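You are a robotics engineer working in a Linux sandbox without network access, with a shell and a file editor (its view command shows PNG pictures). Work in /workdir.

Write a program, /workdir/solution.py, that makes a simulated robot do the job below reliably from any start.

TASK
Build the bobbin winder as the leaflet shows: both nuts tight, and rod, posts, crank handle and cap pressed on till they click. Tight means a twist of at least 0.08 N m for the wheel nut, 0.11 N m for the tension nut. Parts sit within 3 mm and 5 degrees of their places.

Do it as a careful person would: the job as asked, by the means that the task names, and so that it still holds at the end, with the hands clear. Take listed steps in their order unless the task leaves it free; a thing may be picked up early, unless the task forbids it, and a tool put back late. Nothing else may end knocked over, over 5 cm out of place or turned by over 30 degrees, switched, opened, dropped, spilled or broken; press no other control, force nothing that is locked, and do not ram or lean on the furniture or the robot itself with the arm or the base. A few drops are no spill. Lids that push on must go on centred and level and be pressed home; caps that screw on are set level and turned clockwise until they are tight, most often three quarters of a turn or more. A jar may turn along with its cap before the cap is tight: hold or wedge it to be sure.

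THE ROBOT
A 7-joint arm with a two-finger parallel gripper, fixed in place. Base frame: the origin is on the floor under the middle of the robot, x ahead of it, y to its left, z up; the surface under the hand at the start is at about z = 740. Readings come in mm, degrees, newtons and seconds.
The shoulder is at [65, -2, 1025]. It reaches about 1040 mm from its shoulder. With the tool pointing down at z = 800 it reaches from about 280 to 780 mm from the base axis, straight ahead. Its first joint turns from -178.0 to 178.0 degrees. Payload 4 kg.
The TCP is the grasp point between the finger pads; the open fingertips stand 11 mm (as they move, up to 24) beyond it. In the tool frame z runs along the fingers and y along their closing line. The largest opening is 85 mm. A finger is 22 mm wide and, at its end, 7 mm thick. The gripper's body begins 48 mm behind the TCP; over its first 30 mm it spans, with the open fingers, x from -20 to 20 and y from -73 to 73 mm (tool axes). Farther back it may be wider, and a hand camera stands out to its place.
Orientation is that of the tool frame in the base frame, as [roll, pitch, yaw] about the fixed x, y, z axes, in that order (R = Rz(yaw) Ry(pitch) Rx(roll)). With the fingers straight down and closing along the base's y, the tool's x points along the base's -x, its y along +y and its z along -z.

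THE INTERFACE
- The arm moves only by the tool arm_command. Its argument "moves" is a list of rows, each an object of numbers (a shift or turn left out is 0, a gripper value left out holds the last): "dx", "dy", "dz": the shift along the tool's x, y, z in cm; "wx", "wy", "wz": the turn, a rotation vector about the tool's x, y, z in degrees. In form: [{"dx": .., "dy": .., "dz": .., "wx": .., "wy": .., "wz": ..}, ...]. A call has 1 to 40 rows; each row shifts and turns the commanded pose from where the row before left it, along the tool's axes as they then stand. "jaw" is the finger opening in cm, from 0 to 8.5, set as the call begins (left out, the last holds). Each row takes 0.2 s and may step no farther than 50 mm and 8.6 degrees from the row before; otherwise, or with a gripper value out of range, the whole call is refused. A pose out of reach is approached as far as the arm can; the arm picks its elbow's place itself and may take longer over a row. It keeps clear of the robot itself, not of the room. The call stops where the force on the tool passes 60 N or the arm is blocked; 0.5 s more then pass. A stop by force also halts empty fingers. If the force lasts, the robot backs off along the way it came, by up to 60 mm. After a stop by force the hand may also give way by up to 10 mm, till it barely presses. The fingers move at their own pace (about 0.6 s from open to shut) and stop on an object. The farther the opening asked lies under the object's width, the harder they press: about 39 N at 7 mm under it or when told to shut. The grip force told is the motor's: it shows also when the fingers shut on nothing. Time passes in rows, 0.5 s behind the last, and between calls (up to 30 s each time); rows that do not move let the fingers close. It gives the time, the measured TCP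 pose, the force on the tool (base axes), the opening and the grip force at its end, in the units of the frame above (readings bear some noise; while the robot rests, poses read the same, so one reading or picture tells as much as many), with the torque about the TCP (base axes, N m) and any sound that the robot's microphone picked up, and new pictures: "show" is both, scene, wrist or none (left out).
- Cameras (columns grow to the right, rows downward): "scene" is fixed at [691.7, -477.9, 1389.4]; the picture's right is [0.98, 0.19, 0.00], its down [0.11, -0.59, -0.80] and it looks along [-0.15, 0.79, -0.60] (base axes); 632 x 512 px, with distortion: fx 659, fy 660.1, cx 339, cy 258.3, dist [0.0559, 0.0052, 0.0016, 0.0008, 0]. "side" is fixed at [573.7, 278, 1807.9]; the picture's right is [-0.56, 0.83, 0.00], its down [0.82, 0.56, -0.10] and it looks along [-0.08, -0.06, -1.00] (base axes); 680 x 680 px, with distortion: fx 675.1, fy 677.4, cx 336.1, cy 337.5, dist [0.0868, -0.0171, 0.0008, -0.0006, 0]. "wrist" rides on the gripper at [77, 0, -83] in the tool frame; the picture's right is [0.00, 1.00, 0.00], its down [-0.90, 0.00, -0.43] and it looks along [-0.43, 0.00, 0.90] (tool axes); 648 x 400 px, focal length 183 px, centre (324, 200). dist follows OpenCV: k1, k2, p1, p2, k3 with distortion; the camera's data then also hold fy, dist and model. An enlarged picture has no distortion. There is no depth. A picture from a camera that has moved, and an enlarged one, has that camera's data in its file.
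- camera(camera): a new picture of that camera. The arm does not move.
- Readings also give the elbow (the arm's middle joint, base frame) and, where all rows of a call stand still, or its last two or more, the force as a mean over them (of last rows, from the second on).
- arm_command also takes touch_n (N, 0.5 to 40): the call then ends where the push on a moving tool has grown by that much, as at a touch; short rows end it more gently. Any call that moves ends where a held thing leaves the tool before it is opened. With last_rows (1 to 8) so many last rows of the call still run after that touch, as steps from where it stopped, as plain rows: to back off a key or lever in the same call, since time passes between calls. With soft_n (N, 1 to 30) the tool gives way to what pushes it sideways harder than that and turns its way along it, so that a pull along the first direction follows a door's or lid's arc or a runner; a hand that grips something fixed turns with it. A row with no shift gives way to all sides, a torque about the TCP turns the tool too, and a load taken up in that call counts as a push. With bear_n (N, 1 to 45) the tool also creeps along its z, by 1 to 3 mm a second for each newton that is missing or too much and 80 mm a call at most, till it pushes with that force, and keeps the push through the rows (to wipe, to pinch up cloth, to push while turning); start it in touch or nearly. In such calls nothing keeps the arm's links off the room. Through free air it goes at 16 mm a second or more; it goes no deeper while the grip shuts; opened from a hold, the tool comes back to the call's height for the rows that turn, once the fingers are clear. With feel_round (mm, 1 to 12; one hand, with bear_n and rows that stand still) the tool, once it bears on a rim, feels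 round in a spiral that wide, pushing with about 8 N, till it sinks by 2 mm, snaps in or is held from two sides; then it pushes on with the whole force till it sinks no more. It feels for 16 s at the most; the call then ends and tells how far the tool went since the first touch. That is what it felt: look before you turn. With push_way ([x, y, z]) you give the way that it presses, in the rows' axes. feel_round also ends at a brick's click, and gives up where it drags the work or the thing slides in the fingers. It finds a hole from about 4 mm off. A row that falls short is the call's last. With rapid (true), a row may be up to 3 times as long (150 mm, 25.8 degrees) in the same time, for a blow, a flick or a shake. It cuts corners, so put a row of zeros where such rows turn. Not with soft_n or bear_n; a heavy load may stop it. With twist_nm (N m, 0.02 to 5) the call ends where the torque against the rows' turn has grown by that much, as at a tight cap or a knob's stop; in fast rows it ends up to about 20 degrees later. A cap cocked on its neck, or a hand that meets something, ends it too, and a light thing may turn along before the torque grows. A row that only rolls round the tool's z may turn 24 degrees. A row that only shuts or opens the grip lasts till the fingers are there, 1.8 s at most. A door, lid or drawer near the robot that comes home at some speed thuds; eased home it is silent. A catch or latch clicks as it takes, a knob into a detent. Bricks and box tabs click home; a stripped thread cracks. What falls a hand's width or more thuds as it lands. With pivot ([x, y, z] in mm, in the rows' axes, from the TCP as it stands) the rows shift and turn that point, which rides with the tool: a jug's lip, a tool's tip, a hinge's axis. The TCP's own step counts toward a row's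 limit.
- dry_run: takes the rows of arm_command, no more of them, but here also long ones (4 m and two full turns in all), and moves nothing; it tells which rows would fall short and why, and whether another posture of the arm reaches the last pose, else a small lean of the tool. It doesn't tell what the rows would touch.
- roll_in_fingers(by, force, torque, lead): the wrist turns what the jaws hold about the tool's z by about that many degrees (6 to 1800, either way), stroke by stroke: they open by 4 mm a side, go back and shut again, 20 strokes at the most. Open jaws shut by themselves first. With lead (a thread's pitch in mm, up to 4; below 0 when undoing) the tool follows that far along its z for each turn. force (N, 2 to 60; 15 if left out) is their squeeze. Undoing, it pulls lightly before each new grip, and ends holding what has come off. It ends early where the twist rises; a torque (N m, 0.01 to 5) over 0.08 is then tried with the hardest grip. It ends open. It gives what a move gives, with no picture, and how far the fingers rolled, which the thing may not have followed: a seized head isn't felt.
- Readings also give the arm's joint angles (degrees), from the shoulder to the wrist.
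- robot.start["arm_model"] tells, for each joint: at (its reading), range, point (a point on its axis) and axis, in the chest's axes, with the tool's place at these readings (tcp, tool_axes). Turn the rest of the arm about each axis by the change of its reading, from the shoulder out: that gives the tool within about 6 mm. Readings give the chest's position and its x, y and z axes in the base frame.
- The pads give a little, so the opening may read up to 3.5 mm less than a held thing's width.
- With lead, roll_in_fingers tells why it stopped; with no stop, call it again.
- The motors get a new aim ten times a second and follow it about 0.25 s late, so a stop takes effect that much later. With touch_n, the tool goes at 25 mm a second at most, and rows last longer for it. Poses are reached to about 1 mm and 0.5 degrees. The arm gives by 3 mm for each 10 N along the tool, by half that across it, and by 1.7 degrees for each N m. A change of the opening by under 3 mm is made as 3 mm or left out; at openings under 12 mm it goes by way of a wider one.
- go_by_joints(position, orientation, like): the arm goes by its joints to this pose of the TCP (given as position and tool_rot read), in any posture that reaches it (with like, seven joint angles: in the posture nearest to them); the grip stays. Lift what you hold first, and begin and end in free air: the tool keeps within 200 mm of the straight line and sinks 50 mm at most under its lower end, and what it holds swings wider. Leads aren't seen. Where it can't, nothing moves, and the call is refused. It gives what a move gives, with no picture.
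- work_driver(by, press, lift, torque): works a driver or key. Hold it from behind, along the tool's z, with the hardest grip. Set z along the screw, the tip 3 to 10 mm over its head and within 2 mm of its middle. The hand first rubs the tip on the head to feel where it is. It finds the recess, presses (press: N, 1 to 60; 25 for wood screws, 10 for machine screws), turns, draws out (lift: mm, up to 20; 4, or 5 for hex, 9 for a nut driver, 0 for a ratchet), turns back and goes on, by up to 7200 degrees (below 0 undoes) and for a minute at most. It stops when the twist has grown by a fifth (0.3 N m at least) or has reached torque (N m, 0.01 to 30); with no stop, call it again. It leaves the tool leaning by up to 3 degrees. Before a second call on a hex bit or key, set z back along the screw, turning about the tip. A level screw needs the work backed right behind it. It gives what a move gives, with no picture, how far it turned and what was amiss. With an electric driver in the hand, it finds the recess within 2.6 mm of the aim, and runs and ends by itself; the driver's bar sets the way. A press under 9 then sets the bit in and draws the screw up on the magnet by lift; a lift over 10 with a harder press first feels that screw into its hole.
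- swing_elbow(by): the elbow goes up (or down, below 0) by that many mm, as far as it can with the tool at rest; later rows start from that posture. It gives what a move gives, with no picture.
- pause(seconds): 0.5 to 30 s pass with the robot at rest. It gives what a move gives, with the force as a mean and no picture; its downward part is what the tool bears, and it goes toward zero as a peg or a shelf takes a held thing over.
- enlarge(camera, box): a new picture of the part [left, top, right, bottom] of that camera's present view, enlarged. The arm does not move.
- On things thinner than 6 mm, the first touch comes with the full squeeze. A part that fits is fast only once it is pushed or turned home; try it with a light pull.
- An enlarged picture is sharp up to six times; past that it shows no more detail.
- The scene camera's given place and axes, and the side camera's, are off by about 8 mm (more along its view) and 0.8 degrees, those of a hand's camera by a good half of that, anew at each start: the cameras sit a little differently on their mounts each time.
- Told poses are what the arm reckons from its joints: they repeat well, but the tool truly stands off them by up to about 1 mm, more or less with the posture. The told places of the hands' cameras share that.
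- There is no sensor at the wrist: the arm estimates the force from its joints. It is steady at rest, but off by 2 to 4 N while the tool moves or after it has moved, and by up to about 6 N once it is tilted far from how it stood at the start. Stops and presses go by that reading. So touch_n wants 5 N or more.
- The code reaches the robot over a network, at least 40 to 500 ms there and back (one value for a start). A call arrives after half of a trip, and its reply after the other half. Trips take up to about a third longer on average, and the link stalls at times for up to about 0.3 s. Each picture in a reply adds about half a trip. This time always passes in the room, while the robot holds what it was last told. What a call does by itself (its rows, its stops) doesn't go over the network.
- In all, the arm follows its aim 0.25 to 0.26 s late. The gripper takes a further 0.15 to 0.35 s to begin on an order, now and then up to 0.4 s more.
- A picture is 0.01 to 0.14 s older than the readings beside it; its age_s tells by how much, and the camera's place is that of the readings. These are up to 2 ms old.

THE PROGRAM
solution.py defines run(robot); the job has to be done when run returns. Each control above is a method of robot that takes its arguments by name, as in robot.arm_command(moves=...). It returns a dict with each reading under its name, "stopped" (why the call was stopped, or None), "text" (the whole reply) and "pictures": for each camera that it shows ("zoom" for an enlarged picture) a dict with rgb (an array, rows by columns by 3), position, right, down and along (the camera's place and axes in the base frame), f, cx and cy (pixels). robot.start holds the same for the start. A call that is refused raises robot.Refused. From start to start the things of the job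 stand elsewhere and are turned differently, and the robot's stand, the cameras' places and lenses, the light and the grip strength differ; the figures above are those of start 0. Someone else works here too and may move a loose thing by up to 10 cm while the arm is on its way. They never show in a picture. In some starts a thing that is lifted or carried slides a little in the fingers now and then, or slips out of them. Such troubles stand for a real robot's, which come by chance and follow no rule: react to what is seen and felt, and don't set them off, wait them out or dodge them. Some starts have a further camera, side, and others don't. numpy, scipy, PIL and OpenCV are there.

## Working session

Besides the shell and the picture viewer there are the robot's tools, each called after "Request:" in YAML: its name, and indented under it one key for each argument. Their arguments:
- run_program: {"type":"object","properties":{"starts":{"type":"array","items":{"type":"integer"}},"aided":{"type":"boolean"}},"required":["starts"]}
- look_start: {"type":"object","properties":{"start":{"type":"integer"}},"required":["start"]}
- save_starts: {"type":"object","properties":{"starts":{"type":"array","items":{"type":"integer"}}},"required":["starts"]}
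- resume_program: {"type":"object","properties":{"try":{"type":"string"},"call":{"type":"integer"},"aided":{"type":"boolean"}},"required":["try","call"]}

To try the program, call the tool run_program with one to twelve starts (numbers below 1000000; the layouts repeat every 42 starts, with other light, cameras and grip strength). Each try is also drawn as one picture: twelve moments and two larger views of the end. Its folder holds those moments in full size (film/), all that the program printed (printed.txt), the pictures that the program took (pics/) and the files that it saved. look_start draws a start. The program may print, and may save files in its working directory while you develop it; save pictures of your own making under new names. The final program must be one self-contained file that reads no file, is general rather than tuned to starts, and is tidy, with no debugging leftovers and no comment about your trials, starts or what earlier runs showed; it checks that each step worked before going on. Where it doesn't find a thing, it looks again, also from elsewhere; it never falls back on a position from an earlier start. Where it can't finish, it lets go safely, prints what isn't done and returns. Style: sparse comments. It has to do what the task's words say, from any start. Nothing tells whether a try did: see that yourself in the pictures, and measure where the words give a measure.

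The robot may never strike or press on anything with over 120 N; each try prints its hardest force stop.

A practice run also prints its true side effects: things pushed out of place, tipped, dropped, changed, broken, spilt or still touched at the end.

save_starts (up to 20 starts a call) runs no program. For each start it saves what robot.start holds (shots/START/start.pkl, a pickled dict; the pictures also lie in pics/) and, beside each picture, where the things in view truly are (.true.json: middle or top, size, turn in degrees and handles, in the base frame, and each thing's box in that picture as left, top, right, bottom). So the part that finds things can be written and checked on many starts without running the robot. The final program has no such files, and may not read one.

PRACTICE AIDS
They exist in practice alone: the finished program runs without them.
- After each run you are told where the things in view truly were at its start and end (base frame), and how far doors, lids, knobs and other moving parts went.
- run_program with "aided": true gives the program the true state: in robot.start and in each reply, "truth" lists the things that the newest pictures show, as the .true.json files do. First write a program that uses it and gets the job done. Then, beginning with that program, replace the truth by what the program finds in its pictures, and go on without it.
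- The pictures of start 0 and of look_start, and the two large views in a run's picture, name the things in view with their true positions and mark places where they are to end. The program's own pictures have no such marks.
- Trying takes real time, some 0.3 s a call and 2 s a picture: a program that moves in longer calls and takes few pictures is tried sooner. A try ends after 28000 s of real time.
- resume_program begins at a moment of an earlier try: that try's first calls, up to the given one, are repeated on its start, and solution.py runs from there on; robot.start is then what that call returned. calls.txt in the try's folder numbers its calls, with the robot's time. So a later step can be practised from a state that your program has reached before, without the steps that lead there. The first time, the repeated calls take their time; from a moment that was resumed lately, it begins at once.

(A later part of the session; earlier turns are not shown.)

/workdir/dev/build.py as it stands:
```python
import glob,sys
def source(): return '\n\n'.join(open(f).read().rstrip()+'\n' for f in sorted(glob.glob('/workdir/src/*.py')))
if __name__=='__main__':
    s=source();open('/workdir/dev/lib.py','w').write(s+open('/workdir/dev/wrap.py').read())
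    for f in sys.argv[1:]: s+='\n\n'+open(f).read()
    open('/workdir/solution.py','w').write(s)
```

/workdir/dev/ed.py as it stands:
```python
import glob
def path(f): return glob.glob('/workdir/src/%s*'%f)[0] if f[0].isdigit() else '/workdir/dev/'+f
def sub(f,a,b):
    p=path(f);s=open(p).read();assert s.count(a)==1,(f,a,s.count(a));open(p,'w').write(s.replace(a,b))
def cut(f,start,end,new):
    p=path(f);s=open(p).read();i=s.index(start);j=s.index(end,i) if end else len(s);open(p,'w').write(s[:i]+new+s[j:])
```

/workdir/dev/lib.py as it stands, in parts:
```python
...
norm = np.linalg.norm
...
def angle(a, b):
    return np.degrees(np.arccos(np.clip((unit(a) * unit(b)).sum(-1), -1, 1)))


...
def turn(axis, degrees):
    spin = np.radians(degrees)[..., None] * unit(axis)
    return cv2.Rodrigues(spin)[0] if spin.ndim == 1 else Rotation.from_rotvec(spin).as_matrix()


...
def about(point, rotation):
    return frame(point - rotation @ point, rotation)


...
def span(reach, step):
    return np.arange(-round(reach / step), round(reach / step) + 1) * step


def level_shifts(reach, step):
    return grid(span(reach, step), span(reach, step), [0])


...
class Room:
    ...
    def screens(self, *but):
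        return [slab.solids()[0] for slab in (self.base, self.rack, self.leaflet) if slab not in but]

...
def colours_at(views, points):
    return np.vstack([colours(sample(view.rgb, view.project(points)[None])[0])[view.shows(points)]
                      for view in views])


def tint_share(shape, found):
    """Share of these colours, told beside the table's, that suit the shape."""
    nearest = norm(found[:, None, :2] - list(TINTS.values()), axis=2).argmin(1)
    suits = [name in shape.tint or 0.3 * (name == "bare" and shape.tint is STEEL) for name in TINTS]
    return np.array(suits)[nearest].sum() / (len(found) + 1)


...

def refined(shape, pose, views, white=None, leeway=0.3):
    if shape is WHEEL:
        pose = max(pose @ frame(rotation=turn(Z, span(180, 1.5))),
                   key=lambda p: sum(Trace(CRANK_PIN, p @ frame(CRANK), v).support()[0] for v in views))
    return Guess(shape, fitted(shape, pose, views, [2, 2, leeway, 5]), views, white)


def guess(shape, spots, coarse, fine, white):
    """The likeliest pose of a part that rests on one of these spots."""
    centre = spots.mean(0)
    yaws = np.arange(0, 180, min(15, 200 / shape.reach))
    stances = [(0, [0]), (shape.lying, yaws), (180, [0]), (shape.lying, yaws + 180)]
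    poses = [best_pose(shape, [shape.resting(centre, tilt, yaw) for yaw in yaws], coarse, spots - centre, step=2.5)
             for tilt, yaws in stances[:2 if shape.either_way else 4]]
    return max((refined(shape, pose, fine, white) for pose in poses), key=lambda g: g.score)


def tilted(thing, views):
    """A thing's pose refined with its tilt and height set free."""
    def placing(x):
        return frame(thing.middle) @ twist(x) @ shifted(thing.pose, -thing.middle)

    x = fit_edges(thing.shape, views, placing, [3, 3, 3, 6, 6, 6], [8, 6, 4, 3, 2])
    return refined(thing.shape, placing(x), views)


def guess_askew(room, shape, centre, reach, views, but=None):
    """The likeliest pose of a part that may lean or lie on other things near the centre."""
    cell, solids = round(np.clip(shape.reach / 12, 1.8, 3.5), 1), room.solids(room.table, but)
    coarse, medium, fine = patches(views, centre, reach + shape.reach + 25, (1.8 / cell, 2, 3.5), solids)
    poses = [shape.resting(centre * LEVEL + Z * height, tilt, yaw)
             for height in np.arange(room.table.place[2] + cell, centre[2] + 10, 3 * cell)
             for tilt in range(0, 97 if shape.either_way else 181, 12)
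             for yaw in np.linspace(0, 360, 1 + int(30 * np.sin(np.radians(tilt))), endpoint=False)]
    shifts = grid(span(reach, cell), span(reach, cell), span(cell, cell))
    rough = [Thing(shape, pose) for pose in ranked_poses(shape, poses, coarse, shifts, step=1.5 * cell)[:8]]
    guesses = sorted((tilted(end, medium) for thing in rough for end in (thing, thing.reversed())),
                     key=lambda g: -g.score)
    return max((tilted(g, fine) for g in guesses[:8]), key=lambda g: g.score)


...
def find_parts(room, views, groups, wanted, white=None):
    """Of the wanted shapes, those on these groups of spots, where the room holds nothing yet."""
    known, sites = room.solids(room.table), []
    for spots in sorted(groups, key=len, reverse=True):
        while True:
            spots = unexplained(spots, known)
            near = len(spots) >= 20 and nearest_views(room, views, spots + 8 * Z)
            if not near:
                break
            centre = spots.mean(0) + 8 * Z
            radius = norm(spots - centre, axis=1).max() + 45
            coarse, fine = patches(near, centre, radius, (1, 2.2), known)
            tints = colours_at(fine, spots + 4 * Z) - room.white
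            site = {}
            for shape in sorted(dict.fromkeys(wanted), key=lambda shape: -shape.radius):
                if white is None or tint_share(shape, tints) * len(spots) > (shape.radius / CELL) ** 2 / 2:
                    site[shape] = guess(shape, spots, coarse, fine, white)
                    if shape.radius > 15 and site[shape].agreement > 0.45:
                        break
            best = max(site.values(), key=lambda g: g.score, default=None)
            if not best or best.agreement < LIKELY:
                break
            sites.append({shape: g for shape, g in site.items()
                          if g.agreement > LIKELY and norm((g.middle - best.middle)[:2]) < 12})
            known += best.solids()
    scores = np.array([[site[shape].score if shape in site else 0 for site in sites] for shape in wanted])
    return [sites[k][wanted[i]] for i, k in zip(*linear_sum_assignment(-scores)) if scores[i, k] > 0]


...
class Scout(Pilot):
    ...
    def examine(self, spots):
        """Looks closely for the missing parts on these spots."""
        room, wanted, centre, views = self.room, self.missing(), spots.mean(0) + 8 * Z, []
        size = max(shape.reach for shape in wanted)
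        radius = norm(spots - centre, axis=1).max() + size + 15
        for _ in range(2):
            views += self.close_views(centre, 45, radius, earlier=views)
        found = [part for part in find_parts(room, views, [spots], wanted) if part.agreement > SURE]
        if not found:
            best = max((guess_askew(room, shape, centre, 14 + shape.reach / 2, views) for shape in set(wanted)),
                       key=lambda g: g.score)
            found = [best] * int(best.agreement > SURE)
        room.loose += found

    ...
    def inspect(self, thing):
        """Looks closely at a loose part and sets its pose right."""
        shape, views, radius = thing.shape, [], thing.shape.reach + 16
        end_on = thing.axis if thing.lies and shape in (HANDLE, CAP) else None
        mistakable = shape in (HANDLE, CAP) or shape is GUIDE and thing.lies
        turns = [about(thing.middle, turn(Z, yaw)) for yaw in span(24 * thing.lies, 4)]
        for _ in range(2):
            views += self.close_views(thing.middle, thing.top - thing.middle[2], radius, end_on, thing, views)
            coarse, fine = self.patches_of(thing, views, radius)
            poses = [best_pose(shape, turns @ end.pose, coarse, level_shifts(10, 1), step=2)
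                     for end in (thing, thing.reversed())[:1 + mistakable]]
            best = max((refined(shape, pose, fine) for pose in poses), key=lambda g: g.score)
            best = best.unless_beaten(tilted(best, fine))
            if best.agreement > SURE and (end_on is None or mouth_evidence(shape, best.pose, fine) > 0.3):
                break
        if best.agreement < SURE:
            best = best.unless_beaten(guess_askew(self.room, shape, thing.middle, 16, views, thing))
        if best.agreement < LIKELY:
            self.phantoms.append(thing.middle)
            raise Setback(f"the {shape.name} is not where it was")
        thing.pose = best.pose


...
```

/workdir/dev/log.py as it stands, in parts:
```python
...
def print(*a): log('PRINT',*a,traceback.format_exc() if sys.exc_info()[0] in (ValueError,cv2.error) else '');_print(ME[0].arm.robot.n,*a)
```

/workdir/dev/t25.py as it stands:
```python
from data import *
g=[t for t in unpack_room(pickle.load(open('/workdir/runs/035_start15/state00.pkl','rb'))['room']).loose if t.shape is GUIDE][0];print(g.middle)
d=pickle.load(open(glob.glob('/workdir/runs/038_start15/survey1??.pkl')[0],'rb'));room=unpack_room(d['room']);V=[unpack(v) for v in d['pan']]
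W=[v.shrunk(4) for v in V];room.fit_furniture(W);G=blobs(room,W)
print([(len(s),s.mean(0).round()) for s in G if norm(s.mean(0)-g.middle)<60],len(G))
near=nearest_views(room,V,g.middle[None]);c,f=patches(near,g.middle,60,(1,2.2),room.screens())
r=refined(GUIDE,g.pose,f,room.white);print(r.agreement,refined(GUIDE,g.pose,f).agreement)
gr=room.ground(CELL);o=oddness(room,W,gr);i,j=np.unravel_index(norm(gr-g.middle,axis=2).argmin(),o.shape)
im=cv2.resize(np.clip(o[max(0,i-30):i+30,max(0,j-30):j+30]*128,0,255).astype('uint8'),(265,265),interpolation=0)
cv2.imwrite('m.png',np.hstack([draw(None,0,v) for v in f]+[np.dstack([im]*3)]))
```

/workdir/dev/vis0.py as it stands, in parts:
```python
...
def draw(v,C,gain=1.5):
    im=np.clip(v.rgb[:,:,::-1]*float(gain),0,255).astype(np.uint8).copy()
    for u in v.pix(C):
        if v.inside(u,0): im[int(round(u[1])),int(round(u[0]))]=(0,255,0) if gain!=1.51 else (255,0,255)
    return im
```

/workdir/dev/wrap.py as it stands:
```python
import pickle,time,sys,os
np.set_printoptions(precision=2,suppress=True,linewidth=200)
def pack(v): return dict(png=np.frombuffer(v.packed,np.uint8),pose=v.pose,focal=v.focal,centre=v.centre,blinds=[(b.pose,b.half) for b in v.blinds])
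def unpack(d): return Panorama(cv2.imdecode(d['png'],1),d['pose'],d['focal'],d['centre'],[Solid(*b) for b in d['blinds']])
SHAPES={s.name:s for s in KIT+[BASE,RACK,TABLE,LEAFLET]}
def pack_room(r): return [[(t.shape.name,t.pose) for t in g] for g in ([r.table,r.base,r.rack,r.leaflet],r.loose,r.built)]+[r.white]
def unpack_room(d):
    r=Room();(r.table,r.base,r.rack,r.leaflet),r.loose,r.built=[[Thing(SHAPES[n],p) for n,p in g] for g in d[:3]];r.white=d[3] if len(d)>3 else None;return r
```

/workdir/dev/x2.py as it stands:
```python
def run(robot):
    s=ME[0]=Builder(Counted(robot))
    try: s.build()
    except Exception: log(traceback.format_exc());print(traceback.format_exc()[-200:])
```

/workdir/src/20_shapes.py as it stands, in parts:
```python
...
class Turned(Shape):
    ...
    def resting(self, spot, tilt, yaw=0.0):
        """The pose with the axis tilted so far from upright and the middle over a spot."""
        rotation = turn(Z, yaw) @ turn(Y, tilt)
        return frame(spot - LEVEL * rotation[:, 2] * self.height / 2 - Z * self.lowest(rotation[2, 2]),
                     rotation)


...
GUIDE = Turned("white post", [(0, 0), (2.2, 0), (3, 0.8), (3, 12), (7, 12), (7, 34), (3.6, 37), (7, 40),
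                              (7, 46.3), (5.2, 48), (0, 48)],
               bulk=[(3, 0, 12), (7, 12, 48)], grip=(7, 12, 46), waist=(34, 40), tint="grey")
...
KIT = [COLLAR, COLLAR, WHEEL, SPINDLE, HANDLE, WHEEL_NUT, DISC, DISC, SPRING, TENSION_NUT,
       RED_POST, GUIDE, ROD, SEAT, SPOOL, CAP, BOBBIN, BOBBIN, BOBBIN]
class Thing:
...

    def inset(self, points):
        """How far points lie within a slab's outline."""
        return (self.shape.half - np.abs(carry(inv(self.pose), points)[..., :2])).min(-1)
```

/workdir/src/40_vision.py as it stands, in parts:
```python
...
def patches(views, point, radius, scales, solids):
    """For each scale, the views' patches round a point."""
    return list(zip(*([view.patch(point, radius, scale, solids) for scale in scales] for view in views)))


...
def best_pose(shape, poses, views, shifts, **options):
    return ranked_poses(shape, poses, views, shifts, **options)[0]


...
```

View /workdir/dev/m.png

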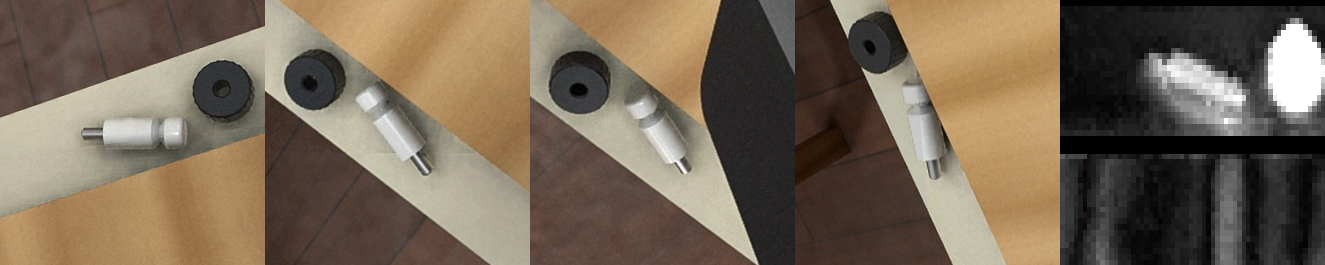

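```bash
cd /workdir/dev && cat >> t25.py <<'E'
s=[s for s in G if norm(s.mean(0)-g.middle)<20][0]
for sh in dict.fromkeys(KIT):
    b=guess(sh,s,c,f,room.white);print(sh.name,round(angle(b.axis,Z)),(b.middle-g.middle).round(),round(b.score),'%.2f'%b.agreement,'%.2f'%tint_share(sh,colours_at(f,s+4*Z)-room.white))
b=guess(GUIDE,s,c,f,room.white);print(angle(b.axis,g.axis),r.score,r.middle-g.middle)
f=patches(near,g.middle,32,(2.2,),room.screens())[0]
for v in f: q=refined(GUIDE,best_pose(GUIDE,[g.pose],[v],level_shifts(4,.5)),[v]);print(q.agreement,q.middle-g.middle)
cv2.imwrite('m.png',np.vstack([np.hstack([draw(GUIDE,x.pose,v,k=2) for v in f]) for x in (r,b)]))
E
python3 t25.py
```

```text
[476.15 240.76 746.03]
[(210, array([521., 247., 740.])), (226, array([479., 239., 740.]))] 25
0.34171015320672854 0.34171015320672854
brass collar 90 [-2. -1.  4.] -9 0.10 0.01
drive wheel 180 [-18.   7.   7.] -63 0.01 0.00
tyred spindle 95 [1. 3. 3.] -10 0.13 0.67
crank handle 0 [-4.  3. 10.] -9 0.02 0.01
wheel nut 90 [ 2. -5.  7.] 4 0.19 0.52
tension disc 90 [1. 1. 6.] 4 0.20 0.67
tension spring 0 [17. -4.  1.] 14 0.27 0.67
tension nut 90 [-2. -2.  5.] -10 0.09 0.01
red post 90 [ 20. -10.   1.] -13 0.07 0.00
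white post 90 [1. 1. 1.] 19 0.26 0.52
spool rod 94 [ 21. -16.  -0.] 6 0.22 0.67
spool seat 90 [ 4. -7. 16.] -5 0.15 0.52
large spool 90 [ 20. -17.  13.] -39 0.05 0.53
cap 0 [-1.  2.  2.] 3 0.06 0.00
metal bobbin 0 [-1.  2. -1.] -17 0.06 0.00
2.013215559472071 35.411321153168075 [ 0.15 -0.71  0.34]
0.37765990764997615 [ 0.07 -0.67  0.01]
0.33032801648137694 [ 0.02 -0.96 -0.03]
0.3203067399603902 [-0.5   0.23 -0.02]
0.3067004640178482 [ 1.26 -0.23 -0.01]
```

View /workdir/dev/m.png

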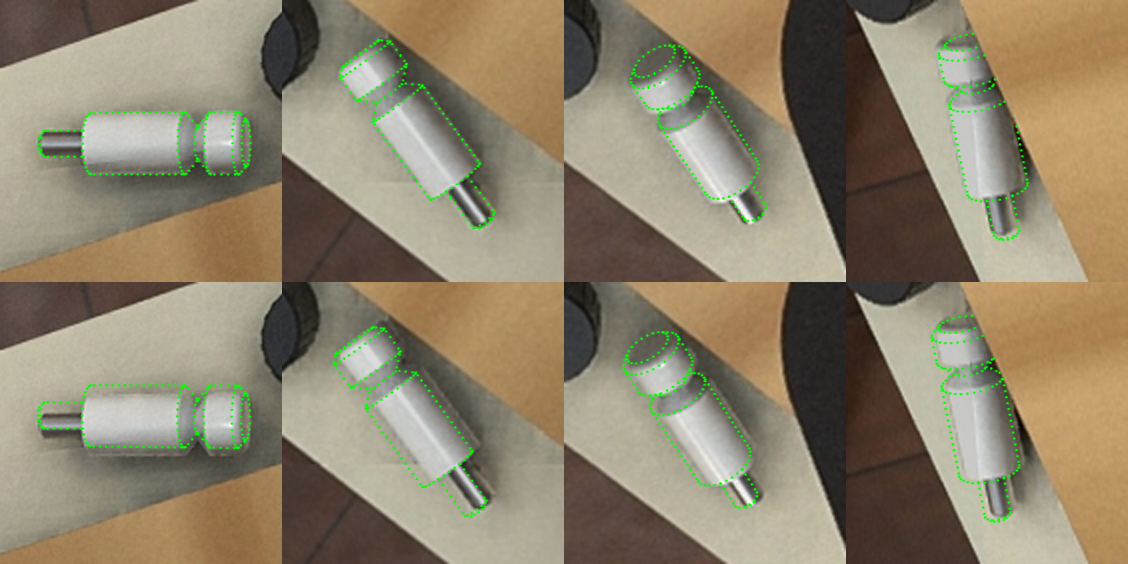

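```bash
cd /workdir/dev && python3 - <<'E'
from ed import *
cut('62',"    poses = [best_pose(shape, [shape.resting(centre, tilt, yaw)","def tilted","""    poses = [best_pose(shape, [shape.resting(centre, tilt, yaw) for yaw in yaws], coarse,
                       spots - centre, step=2.5)
             for tilt, yaws in stances[:2 if shape.either_way else 4]]
    best = likeliest(refined(shape, pose, fine, white) for pose in poses)
    pose = best_pose(shape, best.swung(4, 2), fine, level_shifts(4, 1))
    return likeliest([best, refined(shape, pose, fine, white)])


""")
sub('62',"def refined(shape","def likeliest(guesses):\n    return max(guesses, key=lambda guess: guess.score)\n\n\ndef refined(shape")
sub('62',"return max((tilted(g, fine) for g in guesses[:8]), key=lambda g: g.score)","return likeliest(tilted(g, fine) for g in guesses[:8])")
sub('62',"best = max(site.values(), key=lambda g: g.score, default=None)","best = site and likeliest(site.values())")
sub('20',"    def inset(self",'''    def swung(self, reach, step):
        """Its pose, and if it lies also turned about its middle by up to the reach."""
        return [about(self.middle, turn(Z, yaw)) @ self.pose for yaw in span(reach * self.lies, step)]

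    def inset(self''')
sub('75',"        turns = [about(thing.middle, turn(Z, yaw)) for yaw in span(24 * thing.lies, 4)]\n","")
sub('75',"turns @ end.pose","end.swung(24, 4)")
sub('75',"best = max((refined(shape, pose, fine) for pose in poses), key=lambda g: g.score)","best = likeliest(refined(shape, pose, fine) for pose in poses)")
sub('75',"""            best = max((guess_askew(room, shape, centre, 14 + shape.reach / 2, views) for shape in set(wanted)),
                       key=lambda g: g.score)""","""            best = likeliest(guess_askew(room, shape, centre, 14 + shape.reach / 2, views)
                             for shape in set(wanted))""")
E
cd ..; python3 dev/build.py; cd dev; export OMP_NUM_THREADS=1; R=$(cd ../runs; ls -d 038*); R2=$(cd ../runs; ls 03[245]*/survey1??.pkl | cut -d/ -f1|head -14); (python3 t24.py $R2 > /tmp/o1 2>&1 &); timeout 560 python3 t24.py $R; sleep 60; cat /tmp/o1
```

```text
038_start13 29s mean 0.576 missing [] []
038_start14 31s mean 0.598 missing [] []
038_start15 28s mean 0.588 missing [] []
038_start19 31s mean 0.633 missing [] []
038_start42 29s mean 0.576 missing [] []
038_start48 28s mean 0.620 missing [] []
038_start50 29s mean 0.621 missing [] []
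038_start53 28s mean 0.605 missing [] []
038_start55 31s mean 0.538 missing [] []
038_start56 31s mean 0.598 missing [] []
038_start61 29s mean 0.633 missing [] []
038_start9 27s mean 0.525 missing [] ['!!tension spring 3 tension spring t0 a0.52', 'white post t89 a0.29']
032_start1 33s mean 0.580 missing [] []
032_start2 27s mean 0.619 missing [] []
032_start3 27s mean 0.590 missing [] []
032_start4 34s mean 0.631 missing [] []
032_start5 36s mean 0.632 missing [] []
032_start6 29s mean 0.621 missing [] []
034_start10 28s mean 0.512 missing [] ['!!tension spring 3 tension spring t0 a0.51']
034_start12 27s mean 0.620 missing [] ['white post t89 a0.27']
034_start16 28s mean 0.578 missing [] []
034_start17 29s mean 0.587 missing [] []
034_start18 29s mean 0.613 missing [] []
034_start7 28s mean 0.592 missing [] []
035_start11 24s mean 0.593 missing [] []
035_start13 25s mean 0.547 missing [] ['!!brass collar 3 brass collar t0 a0.59']
```

```bash
cd /workdir && grep -n "def likeliest\|def swung\|class Panorama" src/*
grep -n "base \|refit\|survey\|PRINT" runs/038_start55/log.txt runs/038_start9/log.txt | cut -c1-150; grep -A42 "STEP 15" runs/038_start9/log.txt | grep -v "stop\|(4, 8)" | cut -c1-170
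```

```text
src/20_shapes.py:245:    def swung(self, reach, step):
src/40_vision.py:64:class Panorama(View):
src/62_finder.py:96:def likeliest(guesses):
runs/038_start55/log.txt:1:134 183 survey missing [] [('crank handle', 90), ('white post', 90)] cpu 74.88
runs/038_start55/log.txt:142:533 1419 PRINT Setback: the white post is not where it was. 
runs/038_start55/log.txt:143:654 1556   base [ 0.31 -1.19 -0.  ] [ 0.02 -0.85 -0.  ]
runs/038_start55/log.txt:144:654 1556 survey missing [] [('white post', 90)] cpu 105.14
runs/038_start55/log.txt:145:684 1614   base [-0.43  1.35 -0.  ] [ 0.07  0.77 -0.  ]
runs/038_start55/log.txt:146:684 1614   refit
runs/038_start55/log.txt:278:1041 2345 PRINT Setback: stopped in row 12: the held thing left the tool; the commanded pose is now the measured one. 
runs/038_start55/log.txt:279:1150 2466   base [ 1.75 -0.13 -0.  ] [ 1.35  0.34 -0.  ]
runs/038_start55/log.txt:280:1150 2466 survey missing [] [] cpu 126.07
runs/038_start55/log.txt:281:1180 2521   base [-1.66  0.02 -0.01] [-1.32 -0.38 -0.01]
runs/038_start55/log.txt:282:1180 2521   refit
runs/038_start55/log.txt:297:1225 2614 PRINT The bobbin winder is built. 
runs/038_start9/log.txt:1:130 128   base [-1.72 -0.69  0.  ] [-1.7  -0.87  0.  ]
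runs/038_start9/log.txt:2:130 128 survey missing [] [('crank handle', 90), ('white post', 90)] cpu 76.13
runs/038_start9/log.txt:3:160 170   base [ 1.81  0.61 -0.  ] [ 1.8  0.8 -0. ]
runs/038_start9/log.txt:4:160 170   refit
runs/038_start9/log.txt:45:273 394 PRINT Setback: stopped in row 16: the held thing left the tool; the commanded pose is now the measured one. 
runs/038_start9/log.txt:46:394 516 survey missing [] [('crank handle', 90), ('white post', 90)] cpu 103.96
runs/038_start9/log.txt:320:1103 2247 PRINT The bobbin winder is built. 
904 1899 STEP 15 cap cpu 126.46
912 1913  inspect cap [573.  96. 748.] moved [-0.7   0.01 -0.17] tilt 0 a 0.59
912 1913   plan 0.55 tilts 0 0 w 24 35.00 35.00 drop 0 0 held [ 0.    0.   25.54] q [ 11.  48.   0.  90.  -0.  42. 104.] [-18.  36.  -0.  91.  -0.  52. -37.]
914 1920   lower (3, 9) [0.53 0.05 0.72] F [1.  0.8 0.5]
917 1923   held [-0.1  -0.22  0.  ] -0.0deg s27 a0.39
918 1926   took 23.90 23.90 41.50
922 1934   glance 0.48
923 1934   held [-0.    0.28 -0.47] 0.0deg s36 a0.43
927 1944   lower (1.2, 7) [ 1.28  0.21 12.33] F [-0.2 -0.7 -0.5]
928 1945   bytouch 0.73 False
930 1947   held [-0.   -0.01  0.11] 0.0deg s30 a0.36
934 1955   lower (1.2, 7) [ 0.22 -0.48 12.32] F [-1.5  0.5 -0.2]
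935 1956   bytouch 0.72 False
937 1958   held [-0. -0.  0.] 0.0deg s29 a0.35
941 1966   lower (1.2, 7) [-0.33 -0.07 11.41] F [ 0.1 -1.5  0.4]
942 1967   bytouch -0.19 False
944 1969   held [-0.    0.   -0.01] 0.0deg s33 a0.40
948 1977   lower (1.2, 7) [ 0.73 -0.29 12.13] F [0.8 1.5 0.6]
949 1978   bytouch 0.53 False
951 1980   held [-0.   -0.47 -0.2 ] 0.0deg s31 a0.38
955 1988   lower (1.2, 7) [ 0.52 -0.09 12.42] F [ 0.1 -0.7  1. ]
956 1989   bytouch 0.82 False
958 1991   held [-0.    0.15  0.32] -0.0deg s33 a0.40
962 2000   lower (1.2, 7) [ 0.66 -0.07  3.5 ] F [ 1.  -0.3  2. ]
971 2014  check cap 2.26 [-0.7  -0.37  2.26] a 0.59
```

```bash
cd /workdir && cat > dev/mon.sh <<'E'
#!/bin/bash
for i in $(seq 600); do echo $(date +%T) $(free -m | awk '/Mem/{print $3,$7}') $(ps -eo rss --sort=-rss | sed -n 2,27p | awk '{printf "%d ",$1/1024}'); sleep 15; done > /workdir/dev/mem.txt
E
chmod +x dev/mon.sh; which ps; (setsid nohup dev/mon.sh >/dev/null 2>&1 &); python3 dev/build.py dev/wrap.py dev/log.py dev/x2.py; sleep 1; cat dev/mem.txt
```

```text
/sbin/pscat: dev/mem.txt: No such file or directory
```

Request:
run_program:
  starts: [13,14,15,19,42,43,44,45,46,47,53,56]
  aided: true

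```text
start 13: the program ran to its end; ended at 1748 s after 877 calls; force stops 0; side effects: none; picture: runs/039_start13/film.png
truly, at the start (base frame, mm): winder base middle [500.0, 207.0, 775.0], turned 48.0 degrees; brass collar middle [303.0, 193.0, 745.0], turned 142.0 degrees; brass collar middle [296.0, 359.0, 745.0], turned 84.0 degrees; drive wheel middle [596.0, 89.0, 753.0], turned 41.0 degrees; tyred spindle middle [139.0, 340.0, 764.0], turned -16.0 degrees; tension disc middle [157.0, 413.0, 766.0], turned -48.0 degrees; tension disc middle [196.0, 370.0, 766.0], turned -48.0 degrees; tension spring middle [305.0, 654.0, 748.0], turned -99.0 degrees; spool seat middle [689.0, 6.0, 744.0], turned 74.0 degrees; large spool middle [703.0, 147.0, 769.0], turned -14.0 degrees; metal bobbin middle [496.0, 383.0, 745.0], turned -64.0 degrees; metal bobbin middle [339.0, 378.0, 745.0], turned 54.0 degrees; metal bobbin middle [75.0, 492.0, 745.0], turned 123.0 degrees; wheel nut middle [306.0, 480.0, 762.0], turned -31.0 degrees; crank handle middle [749.0, 218.0, 748.0], turned -63.0 degrees; tension nut middle [232.0, 305.0, 746.0], turned -101.0 degrees
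truly, at the end (base frame, mm): winder base middle [500.0, 207.0, 775.0], turned 48.0 degrees; brass collar middle [555.0, 280.0, 767.0], turned 177.0 degrees; brass collar middle [514.0, 235.0, 767.0], turned 86.0 degrees; drive wheel middle [555.0, 281.0, 785.0], turned 47.0 degrees; tyred spindle middle [514.0, 235.0, 796.0], turned 146.0 degrees; tension disc middle [489.0, 133.0, 777.0], turned -65.0 degrees; tension disc middle [489.0, 133.0, 772.0], turned -49.0 degrees; tension spring middle [490.0, 133.0, 788.0], turned -93.0 degrees; spool seat middle [401.0, 151.0, 773.0], turned 17.0 degrees; large spool middle [401.0, 150.0, 806.0], turned 35.0 degrees; metal bobbin middle [432.0, 201.0, 767.0], turned -53.0 degrees; metal bobbin middle [457.0, 235.0, 767.0], turned 49.0 degrees; metal bobbin middle [514.0, 235.0, 813.0], turned 78.0 degrees; wheel nut middle [555.0, 281.0, 806.0], turned 16.0 degrees; crank handle middle [582.0, 310.0, 800.0], turned 130.0 degrees; tension nut middle [489.0, 133.0, 802.0], turned -65.0 degrees
875 The bobbin winder is built.

start 14: the program ran to its end; ended at 1856 s after 911 calls; force stops 0; side effects: none; picture: runs/039_start14/film.png
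truly, at the start (base frame, mm): winder base middle [469.0, -195.0, 775.0], turned -80.0 degrees; brass collar middle [638.0, 107.0, 745.0], turned 117.0 degrees; brass collar middle [598.0, 189.0, 745.0], turned -120.0 degrees; drive wheel middle [433.0, -458.0, 753.0], turned -82.0 degrees; tyred spindle middle [494.0, 188.0, 764.0], turned 41.0 degrees; tension disc middle [339.0, 85.0, 766.0], turned -90.0 degrees; tension disc middle [339.0, 27.0, 766.0], turned -90.0 degrees; tension spring middle [403.0, 199.0, 748.0], turned 155.0 degrees; spool seat middle [558.0, -411.0, 744.0], turned -51.0 degrees; large spool middle [602.0, -491.0, 769.0], turned 167.0 degrees; metal bobbin middle [401.0, 17.0, 761.0], turned -76.0 degrees; metal bobbin middle [329.0, -32.0, 745.0], turned 116.0 degrees; metal bobbin middle [280.0, 77.0, 745.0], turned 10.0 degrees; wheel nut middle [323.0, 134.0, 762.0], turned -34.0 degrees; crank handle middle [302.0, -454.0, 748.0], turned -19.0 degrees; tension nut middle [614.0, -83.0, 746.0], turned 78.0 degrees
truly, at the end (base frame, mm): winder base middle [469.0, -195.0, 775.0], turned -80.0 degrees; brass collar middle [493.0, -284.0, 767.0], turned 49.0 degrees; brass collar middle [482.0, -223.0, 767.0], turned -103.0 degrees; drive wheel middle [493.0, -284.0, 785.0], turned -79.0 degrees; tyred spindle middle [482.0, -223.0, 796.0], turned 58.0 degrees; tension disc middle [417.0, -141.0, 777.0], turned -176.0 degrees; tension disc middle [417.0, -140.0, 772.0], turned -163.0 degrees; tension spring middle [417.0, -141.0, 788.0], turned -19.0 degrees; spool seat middle [487.0, -82.0, 773.0], turned -148.0 degrees; large spool middle [487.0, -83.0, 806.0], turned 159.0 degrees; metal bobbin middle [506.0, -137.0, 767.0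], turned -156.0 degrees; metal bobbin middle [517.0, -178.0, 767.0], turned 41.0 degrees; metal bobbin middle [483.0, -222.0, 813.0], turned -70.0 degrees; wheel nut middle [493.0, -284.0, 806.0], turned -131.0 degrees; crank handle middle [500.0, -322.0, 800.0], turned -110.0 degrees; tension nut middle [418.0, -141.0, 802.0], turned 29.0 degrees
909 The bobbin winder is built.

start 15: the program ran to its end; ended at 2302 s after 1114 calls; force stops 0; side effects: none; picture: runs/039_start15/film.png
truly, at the start (base frame, mm): winder base middle [558.0, -175.0, 775.0], turned 74.0 degrees; brass collar middle [633.0, 37.0, 745.0], turned -152.0 degrees; brass collar middle [334.0, 208.0, 745.0], turned 30.0 degrees; drive wheel middle [366.0, -328.0, 753.0], turned 2.0 degrees; tyred spindle middle [657.0, 230.0, 764.0], turned 162.0 degrees; tension disc middle [389.0, 135.0, 766.0], turned -90.0 degrees; tension disc middle [389.0, 77.0, 766.0], turned -90.0 degrees; tension spring middle [352.0, 15.0, 748.0], turned -6.0 degrees; spool seat middle [356.0, -484.0, 744.0], turned -4.0 degrees; large spool middle [596.0, -389.0, 769.0], turned 69.0 degrees; metal bobbin middle [607.0, 115.0, 761.0], turned 3.0 degrees; metal bobbin middle [470.0, 22.0, 745.0], turned 16.0 degrees; metal bobbin middle [563.0, 59.0, 761.0], turned -13.0 degrees; wheel nut middle [520.0, 245.0, 746.0], turned 51.0 degrees; crank handle middle [544.0, -451.0, 748.0], turned 73.0 degrees; tension nut middle [398.0, -5.0, 746.0], turned -150.0 degrees
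truly, at the end (base frame, mm): winder base middle [557.0, -175.0, 775.0], turned 74.0 degrees; brass collar middle [574.0, -84.0, 767.0], turned 20.0 degrees; brass collar middle [558.0, -144.0, 767.0], turned 111.0 degrees; drive wheel middle [574.0, -84.0, 785.0], turned 72.0 degrees; tyred spindle middle [558.0, -143.0, 796.0], turned -139.0 degrees; tension disc middle [581.0, -246.0, 777.0], turned 135.0 degrees; tension disc middle [582.0, -246.0, 772.0], turned -23.0 degrees; tension spring middle [581.0, -247.0, 788.0], turned 82.0 degrees; spool seat middle [494.0, -269.0, 773.0], turned -170.0 degrees; large spool middle [494.0, -269.0, 806.0], turned -60.0 degrees; metal bobbin middle [558.0, -143.0, 813.0], turned 77.0 degrees; metal bobbin middle [500.0, -210.0, 767.0], turned -55.0 degrees; metal bobbin middle [507.0, -169.0, 767.0], turned -135.0 degrees; wheel nut middle [575.0, -84.0, 806.0], turned 69.0 degrees; crank handle middle [586.0, -47.0, 800.0], turned 89.0 degrees; tension nut middle [581.0, -246.0, 802.0], turned -86.0 degrees
183 Setback: stopped in row 4: the held thing left the tool; the commanded pose is now the measured one.
1112 The bobbin winder is built.

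start 19: the simulator could not run this start; take another

start 42: the program ran to its end; ended at 2220 s after 1091 calls; force stops 0; side effects: none; picture: runs/039_start42/film.png
truly, at the start (base frame, mm): winder base middle [506.0, 265.0, 775.0], turned -44.0 degrees; brass collar middle [433.0, 618.0, 745.0], turned -44.0 degrees; brass collar middle [261.0, 555.0, 745.0], turned -46.0 degrees; drive wheel middle [676.0, 40.0, 753.0], turned 147.0 degrees; tyred spindle middle [672.0, 332.0, 764.0], turned -86.0 degrees; tension disc middle [250.0, 371.0, 766.0], turned -45.0 degrees; tension disc middle [291.0, 330.0, 766.0], turned -45.0 degrees; tension spring middle [480.0, 605.0, 748.0], turned 88.0 degrees; spool seat middle [815.0, 108.0, 744.0], turned 121.0 degrees; large spool middle [465.0, 104.0, 769.0], turned 38.0 degrees; metal bobbin middle [552.0, 455.0, 745.0], turned -151.0 degrees; metal bobbin middle [401.0, 223.0, 745.0], turned 117.0 degrees; metal bobbin middle [501.0, 513.0, 745.0], turned -55.0 degrees; wheel nut middle [221.0, 514.0, 746.0], turned 57.0 degrees; crank handle middle [843.0, 28.0, 748.0], turned 40.0 degrees; tension nut middle [167.0, 379.0, 746.0], turned -67.0 degrees
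truly, at the end (base frame, mm): winder base middle [506.0, 265.0, 775.0], turned -44.0 degrees; brass collar middle [577.0, 206.0, 767.0], turned -94.0 degrees; brass collar middle [533.0, 249.0, 767.0], turned -96.0 degrees; drive wheel middle [577.0, 206.0, 785.0], turned -46.0 degrees; tyred spindle middle [533.0, 249.0, 796.0], turned -130.0 degrees; tension disc middle [431.0, 278.0, 777.0], turned -143.0 degrees; tension disc middle [432.0, 279.0, 772.0], turned -127.0 degrees; tension spring middle [432.0, 279.0, 788.0], turned 21.0 degrees; spool seat middle [454.0, 366.0, 773.0], turned -37.0 degrees; large spool middle [453.0, 367.0, 806.0], turned -9.0 degrees; metal bobbin middle [503.0, 332.0, 767.0], turned 165.0 degrees; metal bobbin middle [535.0, 306.0, 767.0], turned -145.0 degrees; metal bobbin middle [533.0, 249.0, 813.0], turned -106.0 degrees; wheel nut middle [577.0, 206.0, 806.0], turned -86.0 degrees; crank handle middle [604.0, 178.0, 800.0], turned -79.0 degrees; tension nut middle [432.0, 278.0, 802.0], turned -134.0 degrees
801 Setback: there is no way to take the cap.
1089 The bobbin winder is built.

start 43: the program ran to its end; ended at 2077 s after 985 calls; force stops 0; side effects: none; picture: runs/039_start43/film.png
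truly, at the start (base frame, mm): winder base middle [251.0, -392.0, 775.0], turned -135.0 degrees; brass collar middle [186.0, -320.0, 745.0], turned -150.0 degrees; brass collar middle [141.0, -237.0, 745.0], turned 177.0 degrees; drive wheel middle [24.0, -547.0, 753.0], turned 173.0 degrees; tyred spindle middle [549.0, -346.0, 764.0], turned -12.0 degrees; tension disc middle [371.0, -109.0, 766.0], turned -135.0 degrees; tension disc middle [330.0, -150.0, 766.0], turned -135.0 degrees; tension spring middle [216.0, -215.0, 748.0], turned 164.0 degrees; spool seat middle [281.0, -556.0, 744.0], turned -74.0 degrees; large spool middle [154.0, -657.0, 769.0], turned -26.0 degrees; metal bobbin middle [380.0, -23.0, 745.0], turned -10.0 degrees; metal bobbin middle [194.0, -246.0, 745.0], turned -18.0 degrees; metal bobbin middle [659.0, -263.0, 745.0], turned 178.0 degrees; wheel nut middle [610.0, -320.0, 746.0], turned -83.0 degrees; crank handle middle [218.0, -783.0, 748.0], turned -137.0 degrees; tension nut middle [419.0, -416.0, 746.0], turned 109.0 degrees
truly, at the end (base frame, mm): winder base middle [251.0, -392.0, 775.0], turned -135.0 degrees; brass collar middle [192.0, -463.0, 767.0], turned 127.0 degrees; brass collar middle [236.0, -419.0, 767.0], turned 126.0 degrees; drive wheel middle [192.0, -463.0, 785.0], turned -137.0 degrees; tyred spindle middle [235.0, -419.0, 796.0], turned -147.0 degrees; tension disc middle [265.0, -319.0, 777.0], turned 126.0 degrees; tension disc middle [265.0, -320.0, 772.0], turned 127.0 degrees; tension spring middle [264.0, -319.0, 788.0], turned 127.0 degrees; spool seat middle [352.0, -342.0, 773.0], turned 120.0 degrees; large spool middle [353.0, -341.0, 806.0], turned -163.0 degrees; metal bobbin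 middle [235.0, -419.0, 813.0], turned -106.0 degrees; metal bobbin middle [319.0, -390.0, 767.0], turned -79.0 degrees; metal bobbin middle [292.0, -422.0, 767.0], turned -167.0 degrees; wheel nut middle [192.0, -463.0, 806.0], turned 142.0 degrees; crank handle middle [164.0, -490.0, 800.0], turned 158.0 degrees; tension nut middle [265.0, -319.0, 802.0], turned -35.0 degrees
983 The bobbin winder is built.

start 44: the program ran to its end; ended at 2090 s after 1038 calls; force stops 0; side effects: none; picture: runs/039_start44/film.png
truly, at the start (base frame, mm): winder base middle [591.0, 266.0, 775.0], turned 158.0 degrees; brass collar middle [305.0, 316.0, 745.0], turned 38.0 degrees; brass collar middle [280.0, 482.0, 745.0], turned 31.0 degrees; drive wheel middle [932.0, 125.0, 753.0], turned -91.0 degrees; tyred spindle middle [395.0, 215.0, 764.0], turned 25.0 degrees; tension disc middle [321.0, 371.0, 766.0], turned -45.0 degrees; tension disc middle [362.0, 330.0, 766.0], turned -45.0 degrees; tension spring middle [195.0, 387.0, 748.0], turned 96.0 degrees; spool seat middle [749.0, 102.0, 744.0], turned 12.0 degrees; large spool middle [857.0, 207.0, 769.0], turned 47.0 degrees; metal bobbin middle [497.0, 94.0, 745.0], turned -14.0 degrees; metal bobbin middle [568.0, 558.0, 745.0], turned -114.0 degrees; metal bobbin middle [491.0, 593.0, 745.0], turned -153.0 degrees; wheel nut middle [436.0, 387.0, 762.0], turned -92.0 degrees; crank handle middle [797.0, 44.0, 748.0], turned 85.0 degrees; tension nut middle [252.0, 379.0, 746.0], turned -119.0 degrees
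truly, at the end (base frame, mm): winder base middle [591.0, 266.0, 775.0], turned 158.0 degrees; brass collar middle [503.0, 293.0, 767.0], turned -55.0 degrees; brass collar middle [560.0, 270.0, 767.0], turned 38.0 degrees; drive wheel middle [503.0, 293.0, 785.0], turned 160.0 degrees; tyred spindle middle [560.0, 270.0, 796.0], turned -19.0 degrees; tension disc middle [665.0, 282.0, 777.0], turned -52.0 degrees; tension disc middle [664.0, 282.0, 772.0], turned -120.0 degrees; tension spring middle [664.0, 282.0, 788.0], turned 50.0 degrees; spool seat middle [678.0, 192.0, 773.0], turned 153.0 degrees; large spool middle [678.0, 192.0, 806.0], turned -14.0 degrees; metal bobbin middle [620.0, 204.0, 767.0], turned -54.0 degrees; metal bobbin middle [579.0, 217.0, 767.0], turned 164.0 degrees; metal bobbin middle [559.0, 270.0, 813.0], turned 139.0 degrees; wheel nut middle [503.0, 293.0, 806.0], turned -137.0 degrees; crank handle middle [467.0, 307.0, 800.0], turned 112.0 degrees; tension nut middle [664.0, 282.0, 802.0], turned 160.0 degrees
1036 The bobbin winder is built.

start 45: the program ran to its end; ended at 2048 s after 889 calls; force stops 0; side effects: none; picture: runs/039_start45/film.png
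truly, at the start (base frame, mm): winder base middle [542.0, -177.0, 775.0], turned 96.0 degrees; brass collar middle [450.0, 35.0, 745.0], turned -57.0 degrees; brass collar middle [347.0, -31.0, 745.0], turned 51.0 degrees; drive wheel middle [349.0, -306.0, 753.0], turned -120.0 degrees; tyred spindle middle [438.0, 167.0, 780.0], turned -152.0 degrees; tension disc middle [345.0, 213.0, 766.0], turned -91.0 degrees; tension disc middle [344.0, 155.0, 766.0], turned -91.0 degrees; tension spring middle [597.0, 205.0, 764.0], turned -179.0 degrees; spool seat middle [483.0, -440.0, 744.0], turned 59.0 degrees; large spool middle [360.0, -185.0, 769.0], turned 161.0 degrees; metal bobbin middle [304.0, 60.0, 745.0], turned 100.0 degrees; metal bobbin middle [604.0, 75.0, 745.0], turned -80.0 degrees; metal bobbin middle [413.0, 255.0, 761.0], turned 65.0 degrees; wheel nut middle [663.0, 213.0, 746.0], turned -46.0 degrees; crank handle middle [406.0, -475.0, 748.0], turned -150.0 degrees; tension nut middle [518.0, 105.0, 750.0], turned 1.0 degrees
truly, at the end (base frame, mm): winder base middle [542.0, -177.0, 775.0], turned 96.0 degrees; brass collar middle [524.0, -86.0, 767.0], turned -164.0 degrees; brass collar middle [531.0, -147.0, 767.0], turned -22.0 degrees; drive wheel middle [524.0, -87.0, 785.0], turned 96.0 degrees; tyred spindle middle [531.0, -148.0, 796.0], turned 101.0 degrees; tension disc middle [590.0, -234.0, 777.0], turned 141.0 degrees; tension disc middle [590.0, -234.0, 772.0], turned 98.0 degrees; tension spring middle [590.0, -233.0, 788.0], turned -23.0 degrees; spool seat middle [518.0, -288.0, 773.0], turned -123.0 degrees; large spool middle [517.0, -288.0, 806.0], turned -7.0 degrees; metal bobbin middle [494.0, -190.0, 767.0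], turned 142.0 degrees; metal bobbin middle [501.0, -231.0, 767.0], turned 173.0 degrees; metal bobbin middle [531.0, -147.0, 813.0], turned -70.0 degrees; wheel nut middle [524.0, -86.0, 806.0], turned -153.0 degrees; crank handle middle [520.0, -48.0, 800.0], turned 86.0 degrees; tension nut middle [590.0, -234.0, 802.0], turned 110.0 degrees
887 The bobbin winder is built.

start 46: the simulator could not run this start; take another

start 47: the program ran to its end; ended at 2407 s after 911 calls; force stops 0; side effects: none; picture: runs/039_start47/film.png
truly, at the start (base frame, mm): winder base middle [500.0, 171.0, 775.0], turned 128.0 degrees; brass collar middle [409.0, 79.0, 745.0], turned -27.0 degrees; brass collar middle [295.0, 243.0, 745.0], turned 31.0 degrees; drive wheel middle [691.0, 0.0, 753.0], turned -63.0 degrees; tyred spindle middle [235.0, 409.0, 780.0], turned -54.0 degrees; tension disc middle [215.0, 335.0, 766.0], turned -45.0 degrees; tension disc middle [256.0, 294.0, 766.0], turned -45.0 degrees; tension spring middle [295.0, 416.0, 764.0], turned 77.0 degrees; spool seat middle [641.0, -129.0, 744.0], turned -7.0 degrees; large spool middle [805.0, 139.0, 769.0], turned -162.0 degrees; metal bobbin middle [631.0, 277.0, 745.0], turned -139.0 degrees; metal bobbin middle [205.0, 260.0, 745.0], turned 130.0 degrees; metal bobbin middle [260.0, 552.0, 745.0], turned -113.0 degrees; wheel nut middle [242.0, 516.0, 752.0], turned -140.0 degrees; crank handle middle [728.0, -108.0, 748.0], turned 10.0 degrees; tension nut middle [360.0, 134.0, 746.0], turned 46.0 degrees
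truly, at the end (base frame, mm): winder base middle [500.0, 172.0, 775.0], turned 128.0 degrees; brass collar middle [475.0, 191.0, 767.0], turned -102.0 degrees; brass collar middle [438.0, 239.0, 767.0], turned -38.0 degrees; drive wheel middle [437.0, 239.0, 785.0], turned 126.0 degrees; tyred spindle middle [475.0, 190.0, 796.0], turned -129.0 degrees; tension disc middle [572.0, 149.0, 777.0], turned -172.0 degrees; tension disc middle [572.0, 148.0, 772.0], turned -172.0 degrees; tension spring middle [571.0, 148.0, 788.0], turned 9.0 degrees; spool seat middle [538.0, 65.0, 773.0], turned -172.0 degrees; large spool middle [539.0, 64.0, 806.0], turned 132.0 degrees; metal bobbin middle [494.0, 104.0, 767.0], turned -45.0 degrees; metal bobbin middle [466.0, 135.0, 767.0], turned 165.0 degrees; metal bobbin middle [475.0, 190.0, 813.0], turned 172.0 degrees; wheel nut middle [438.0, 239.0, 806.0], turned -75.0 degrees; crank handle middle [414.0, 271.0, 800.0], turned 111.0 degrees; tension nut middle [572.0, 148.0, 802.0], turned 143.0 degrees
909 The bobbin winder is built.

start 53: the simulator could not run this start; take another

start 56: the program ran to its end; ended at 2123 s after 915 calls; force stops 0; side effects: none; picture: runs/039_start56/film.png
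truly, at the start (base frame, mm): winder base middle [469.0, -195.0, 775.0], turned -80.0 degrees; brass collar middle [638.0, 107.0, 745.0], turned 117.0 degrees; brass collar middle [598.0, 189.0, 745.0], turned -120.0 degrees; drive wheel middle [433.0, -458.0, 753.0], turned -82.0 degrees; tyred spindle middle [494.0, 188.0, 764.0], turned 41.0 degrees; tension disc middle [339.0, 85.0, 766.0], turned -90.0 degrees; tension disc middle [339.0, 27.0, 766.0], turned -90.0 degrees; tension spring middle [403.0, 199.0, 748.0], turned 155.0 degrees; spool seat middle [558.0, -411.0, 744.0], turned -51.0 degrees; large spool middle [602.0, -491.0, 769.0], turned 167.0 degrees; metal bobbin middle [401.0, 17.0, 761.0], turned -76.0 degrees; metal bobbin middle [329.0, -32.0, 745.0], turned 116.0 degrees; metal bobbin middle [280.0, 77.0, 745.0], turned 10.0 degrees; wheel nut middle [323.0, 134.0, 762.0], turned -34.0 degrees; crank handle middle [302.0, -454.0, 748.0], turned -19.0 degrees; tension nut middle [614.0, -83.0, 746.0], turned 78.0 degrees
truly, at the end (base frame, mm): winder base middle [469.0, -195.0, 775.0], turned -80.0 degrees; brass collar middle [492.0, -284.0, 767.0], turned 49.0 degrees; brass collar middle [482.0, -223.0, 767.0], turned -101.0 degrees; drive wheel middle [492.0, -284.0, 785.0], turned -80.0 degrees; tyred spindle middle [482.0, -223.0, 796.0], turned -115.0 degrees; tension disc middle [418.0, -140.0, 777.0], turned -178.0 degrees; tension disc middle [418.0, -141.0, 772.0], turned -163.0 degrees; tension spring middle [417.0, -140.0, 788.0], turned -23.0 degrees; spool seat middle [487.0, -83.0, 773.0], turned -115.0 degrees; large spool middle [487.0, -83.0, 806.0], turned 156.0 degrees; metal bobbin middle [506.0, -138.0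, 767.0], turned -157.0 degrees; metal bobbin middle [517.0, -178.0, 767.0], turned 41.0 degrees; metal bobbin middle [481.0, -223.0, 813.0], turned -71.0 degrees; wheel nut middle [492.0, -284.0, 806.0], turned -132.0 degrees; crank handle middle [499.0, -322.0, 800.0], turned -111.0 degrees; tension nut middle [418.0, -141.0, 802.0], turned 29.0 degrees
913 The bobbin winder is built.
```

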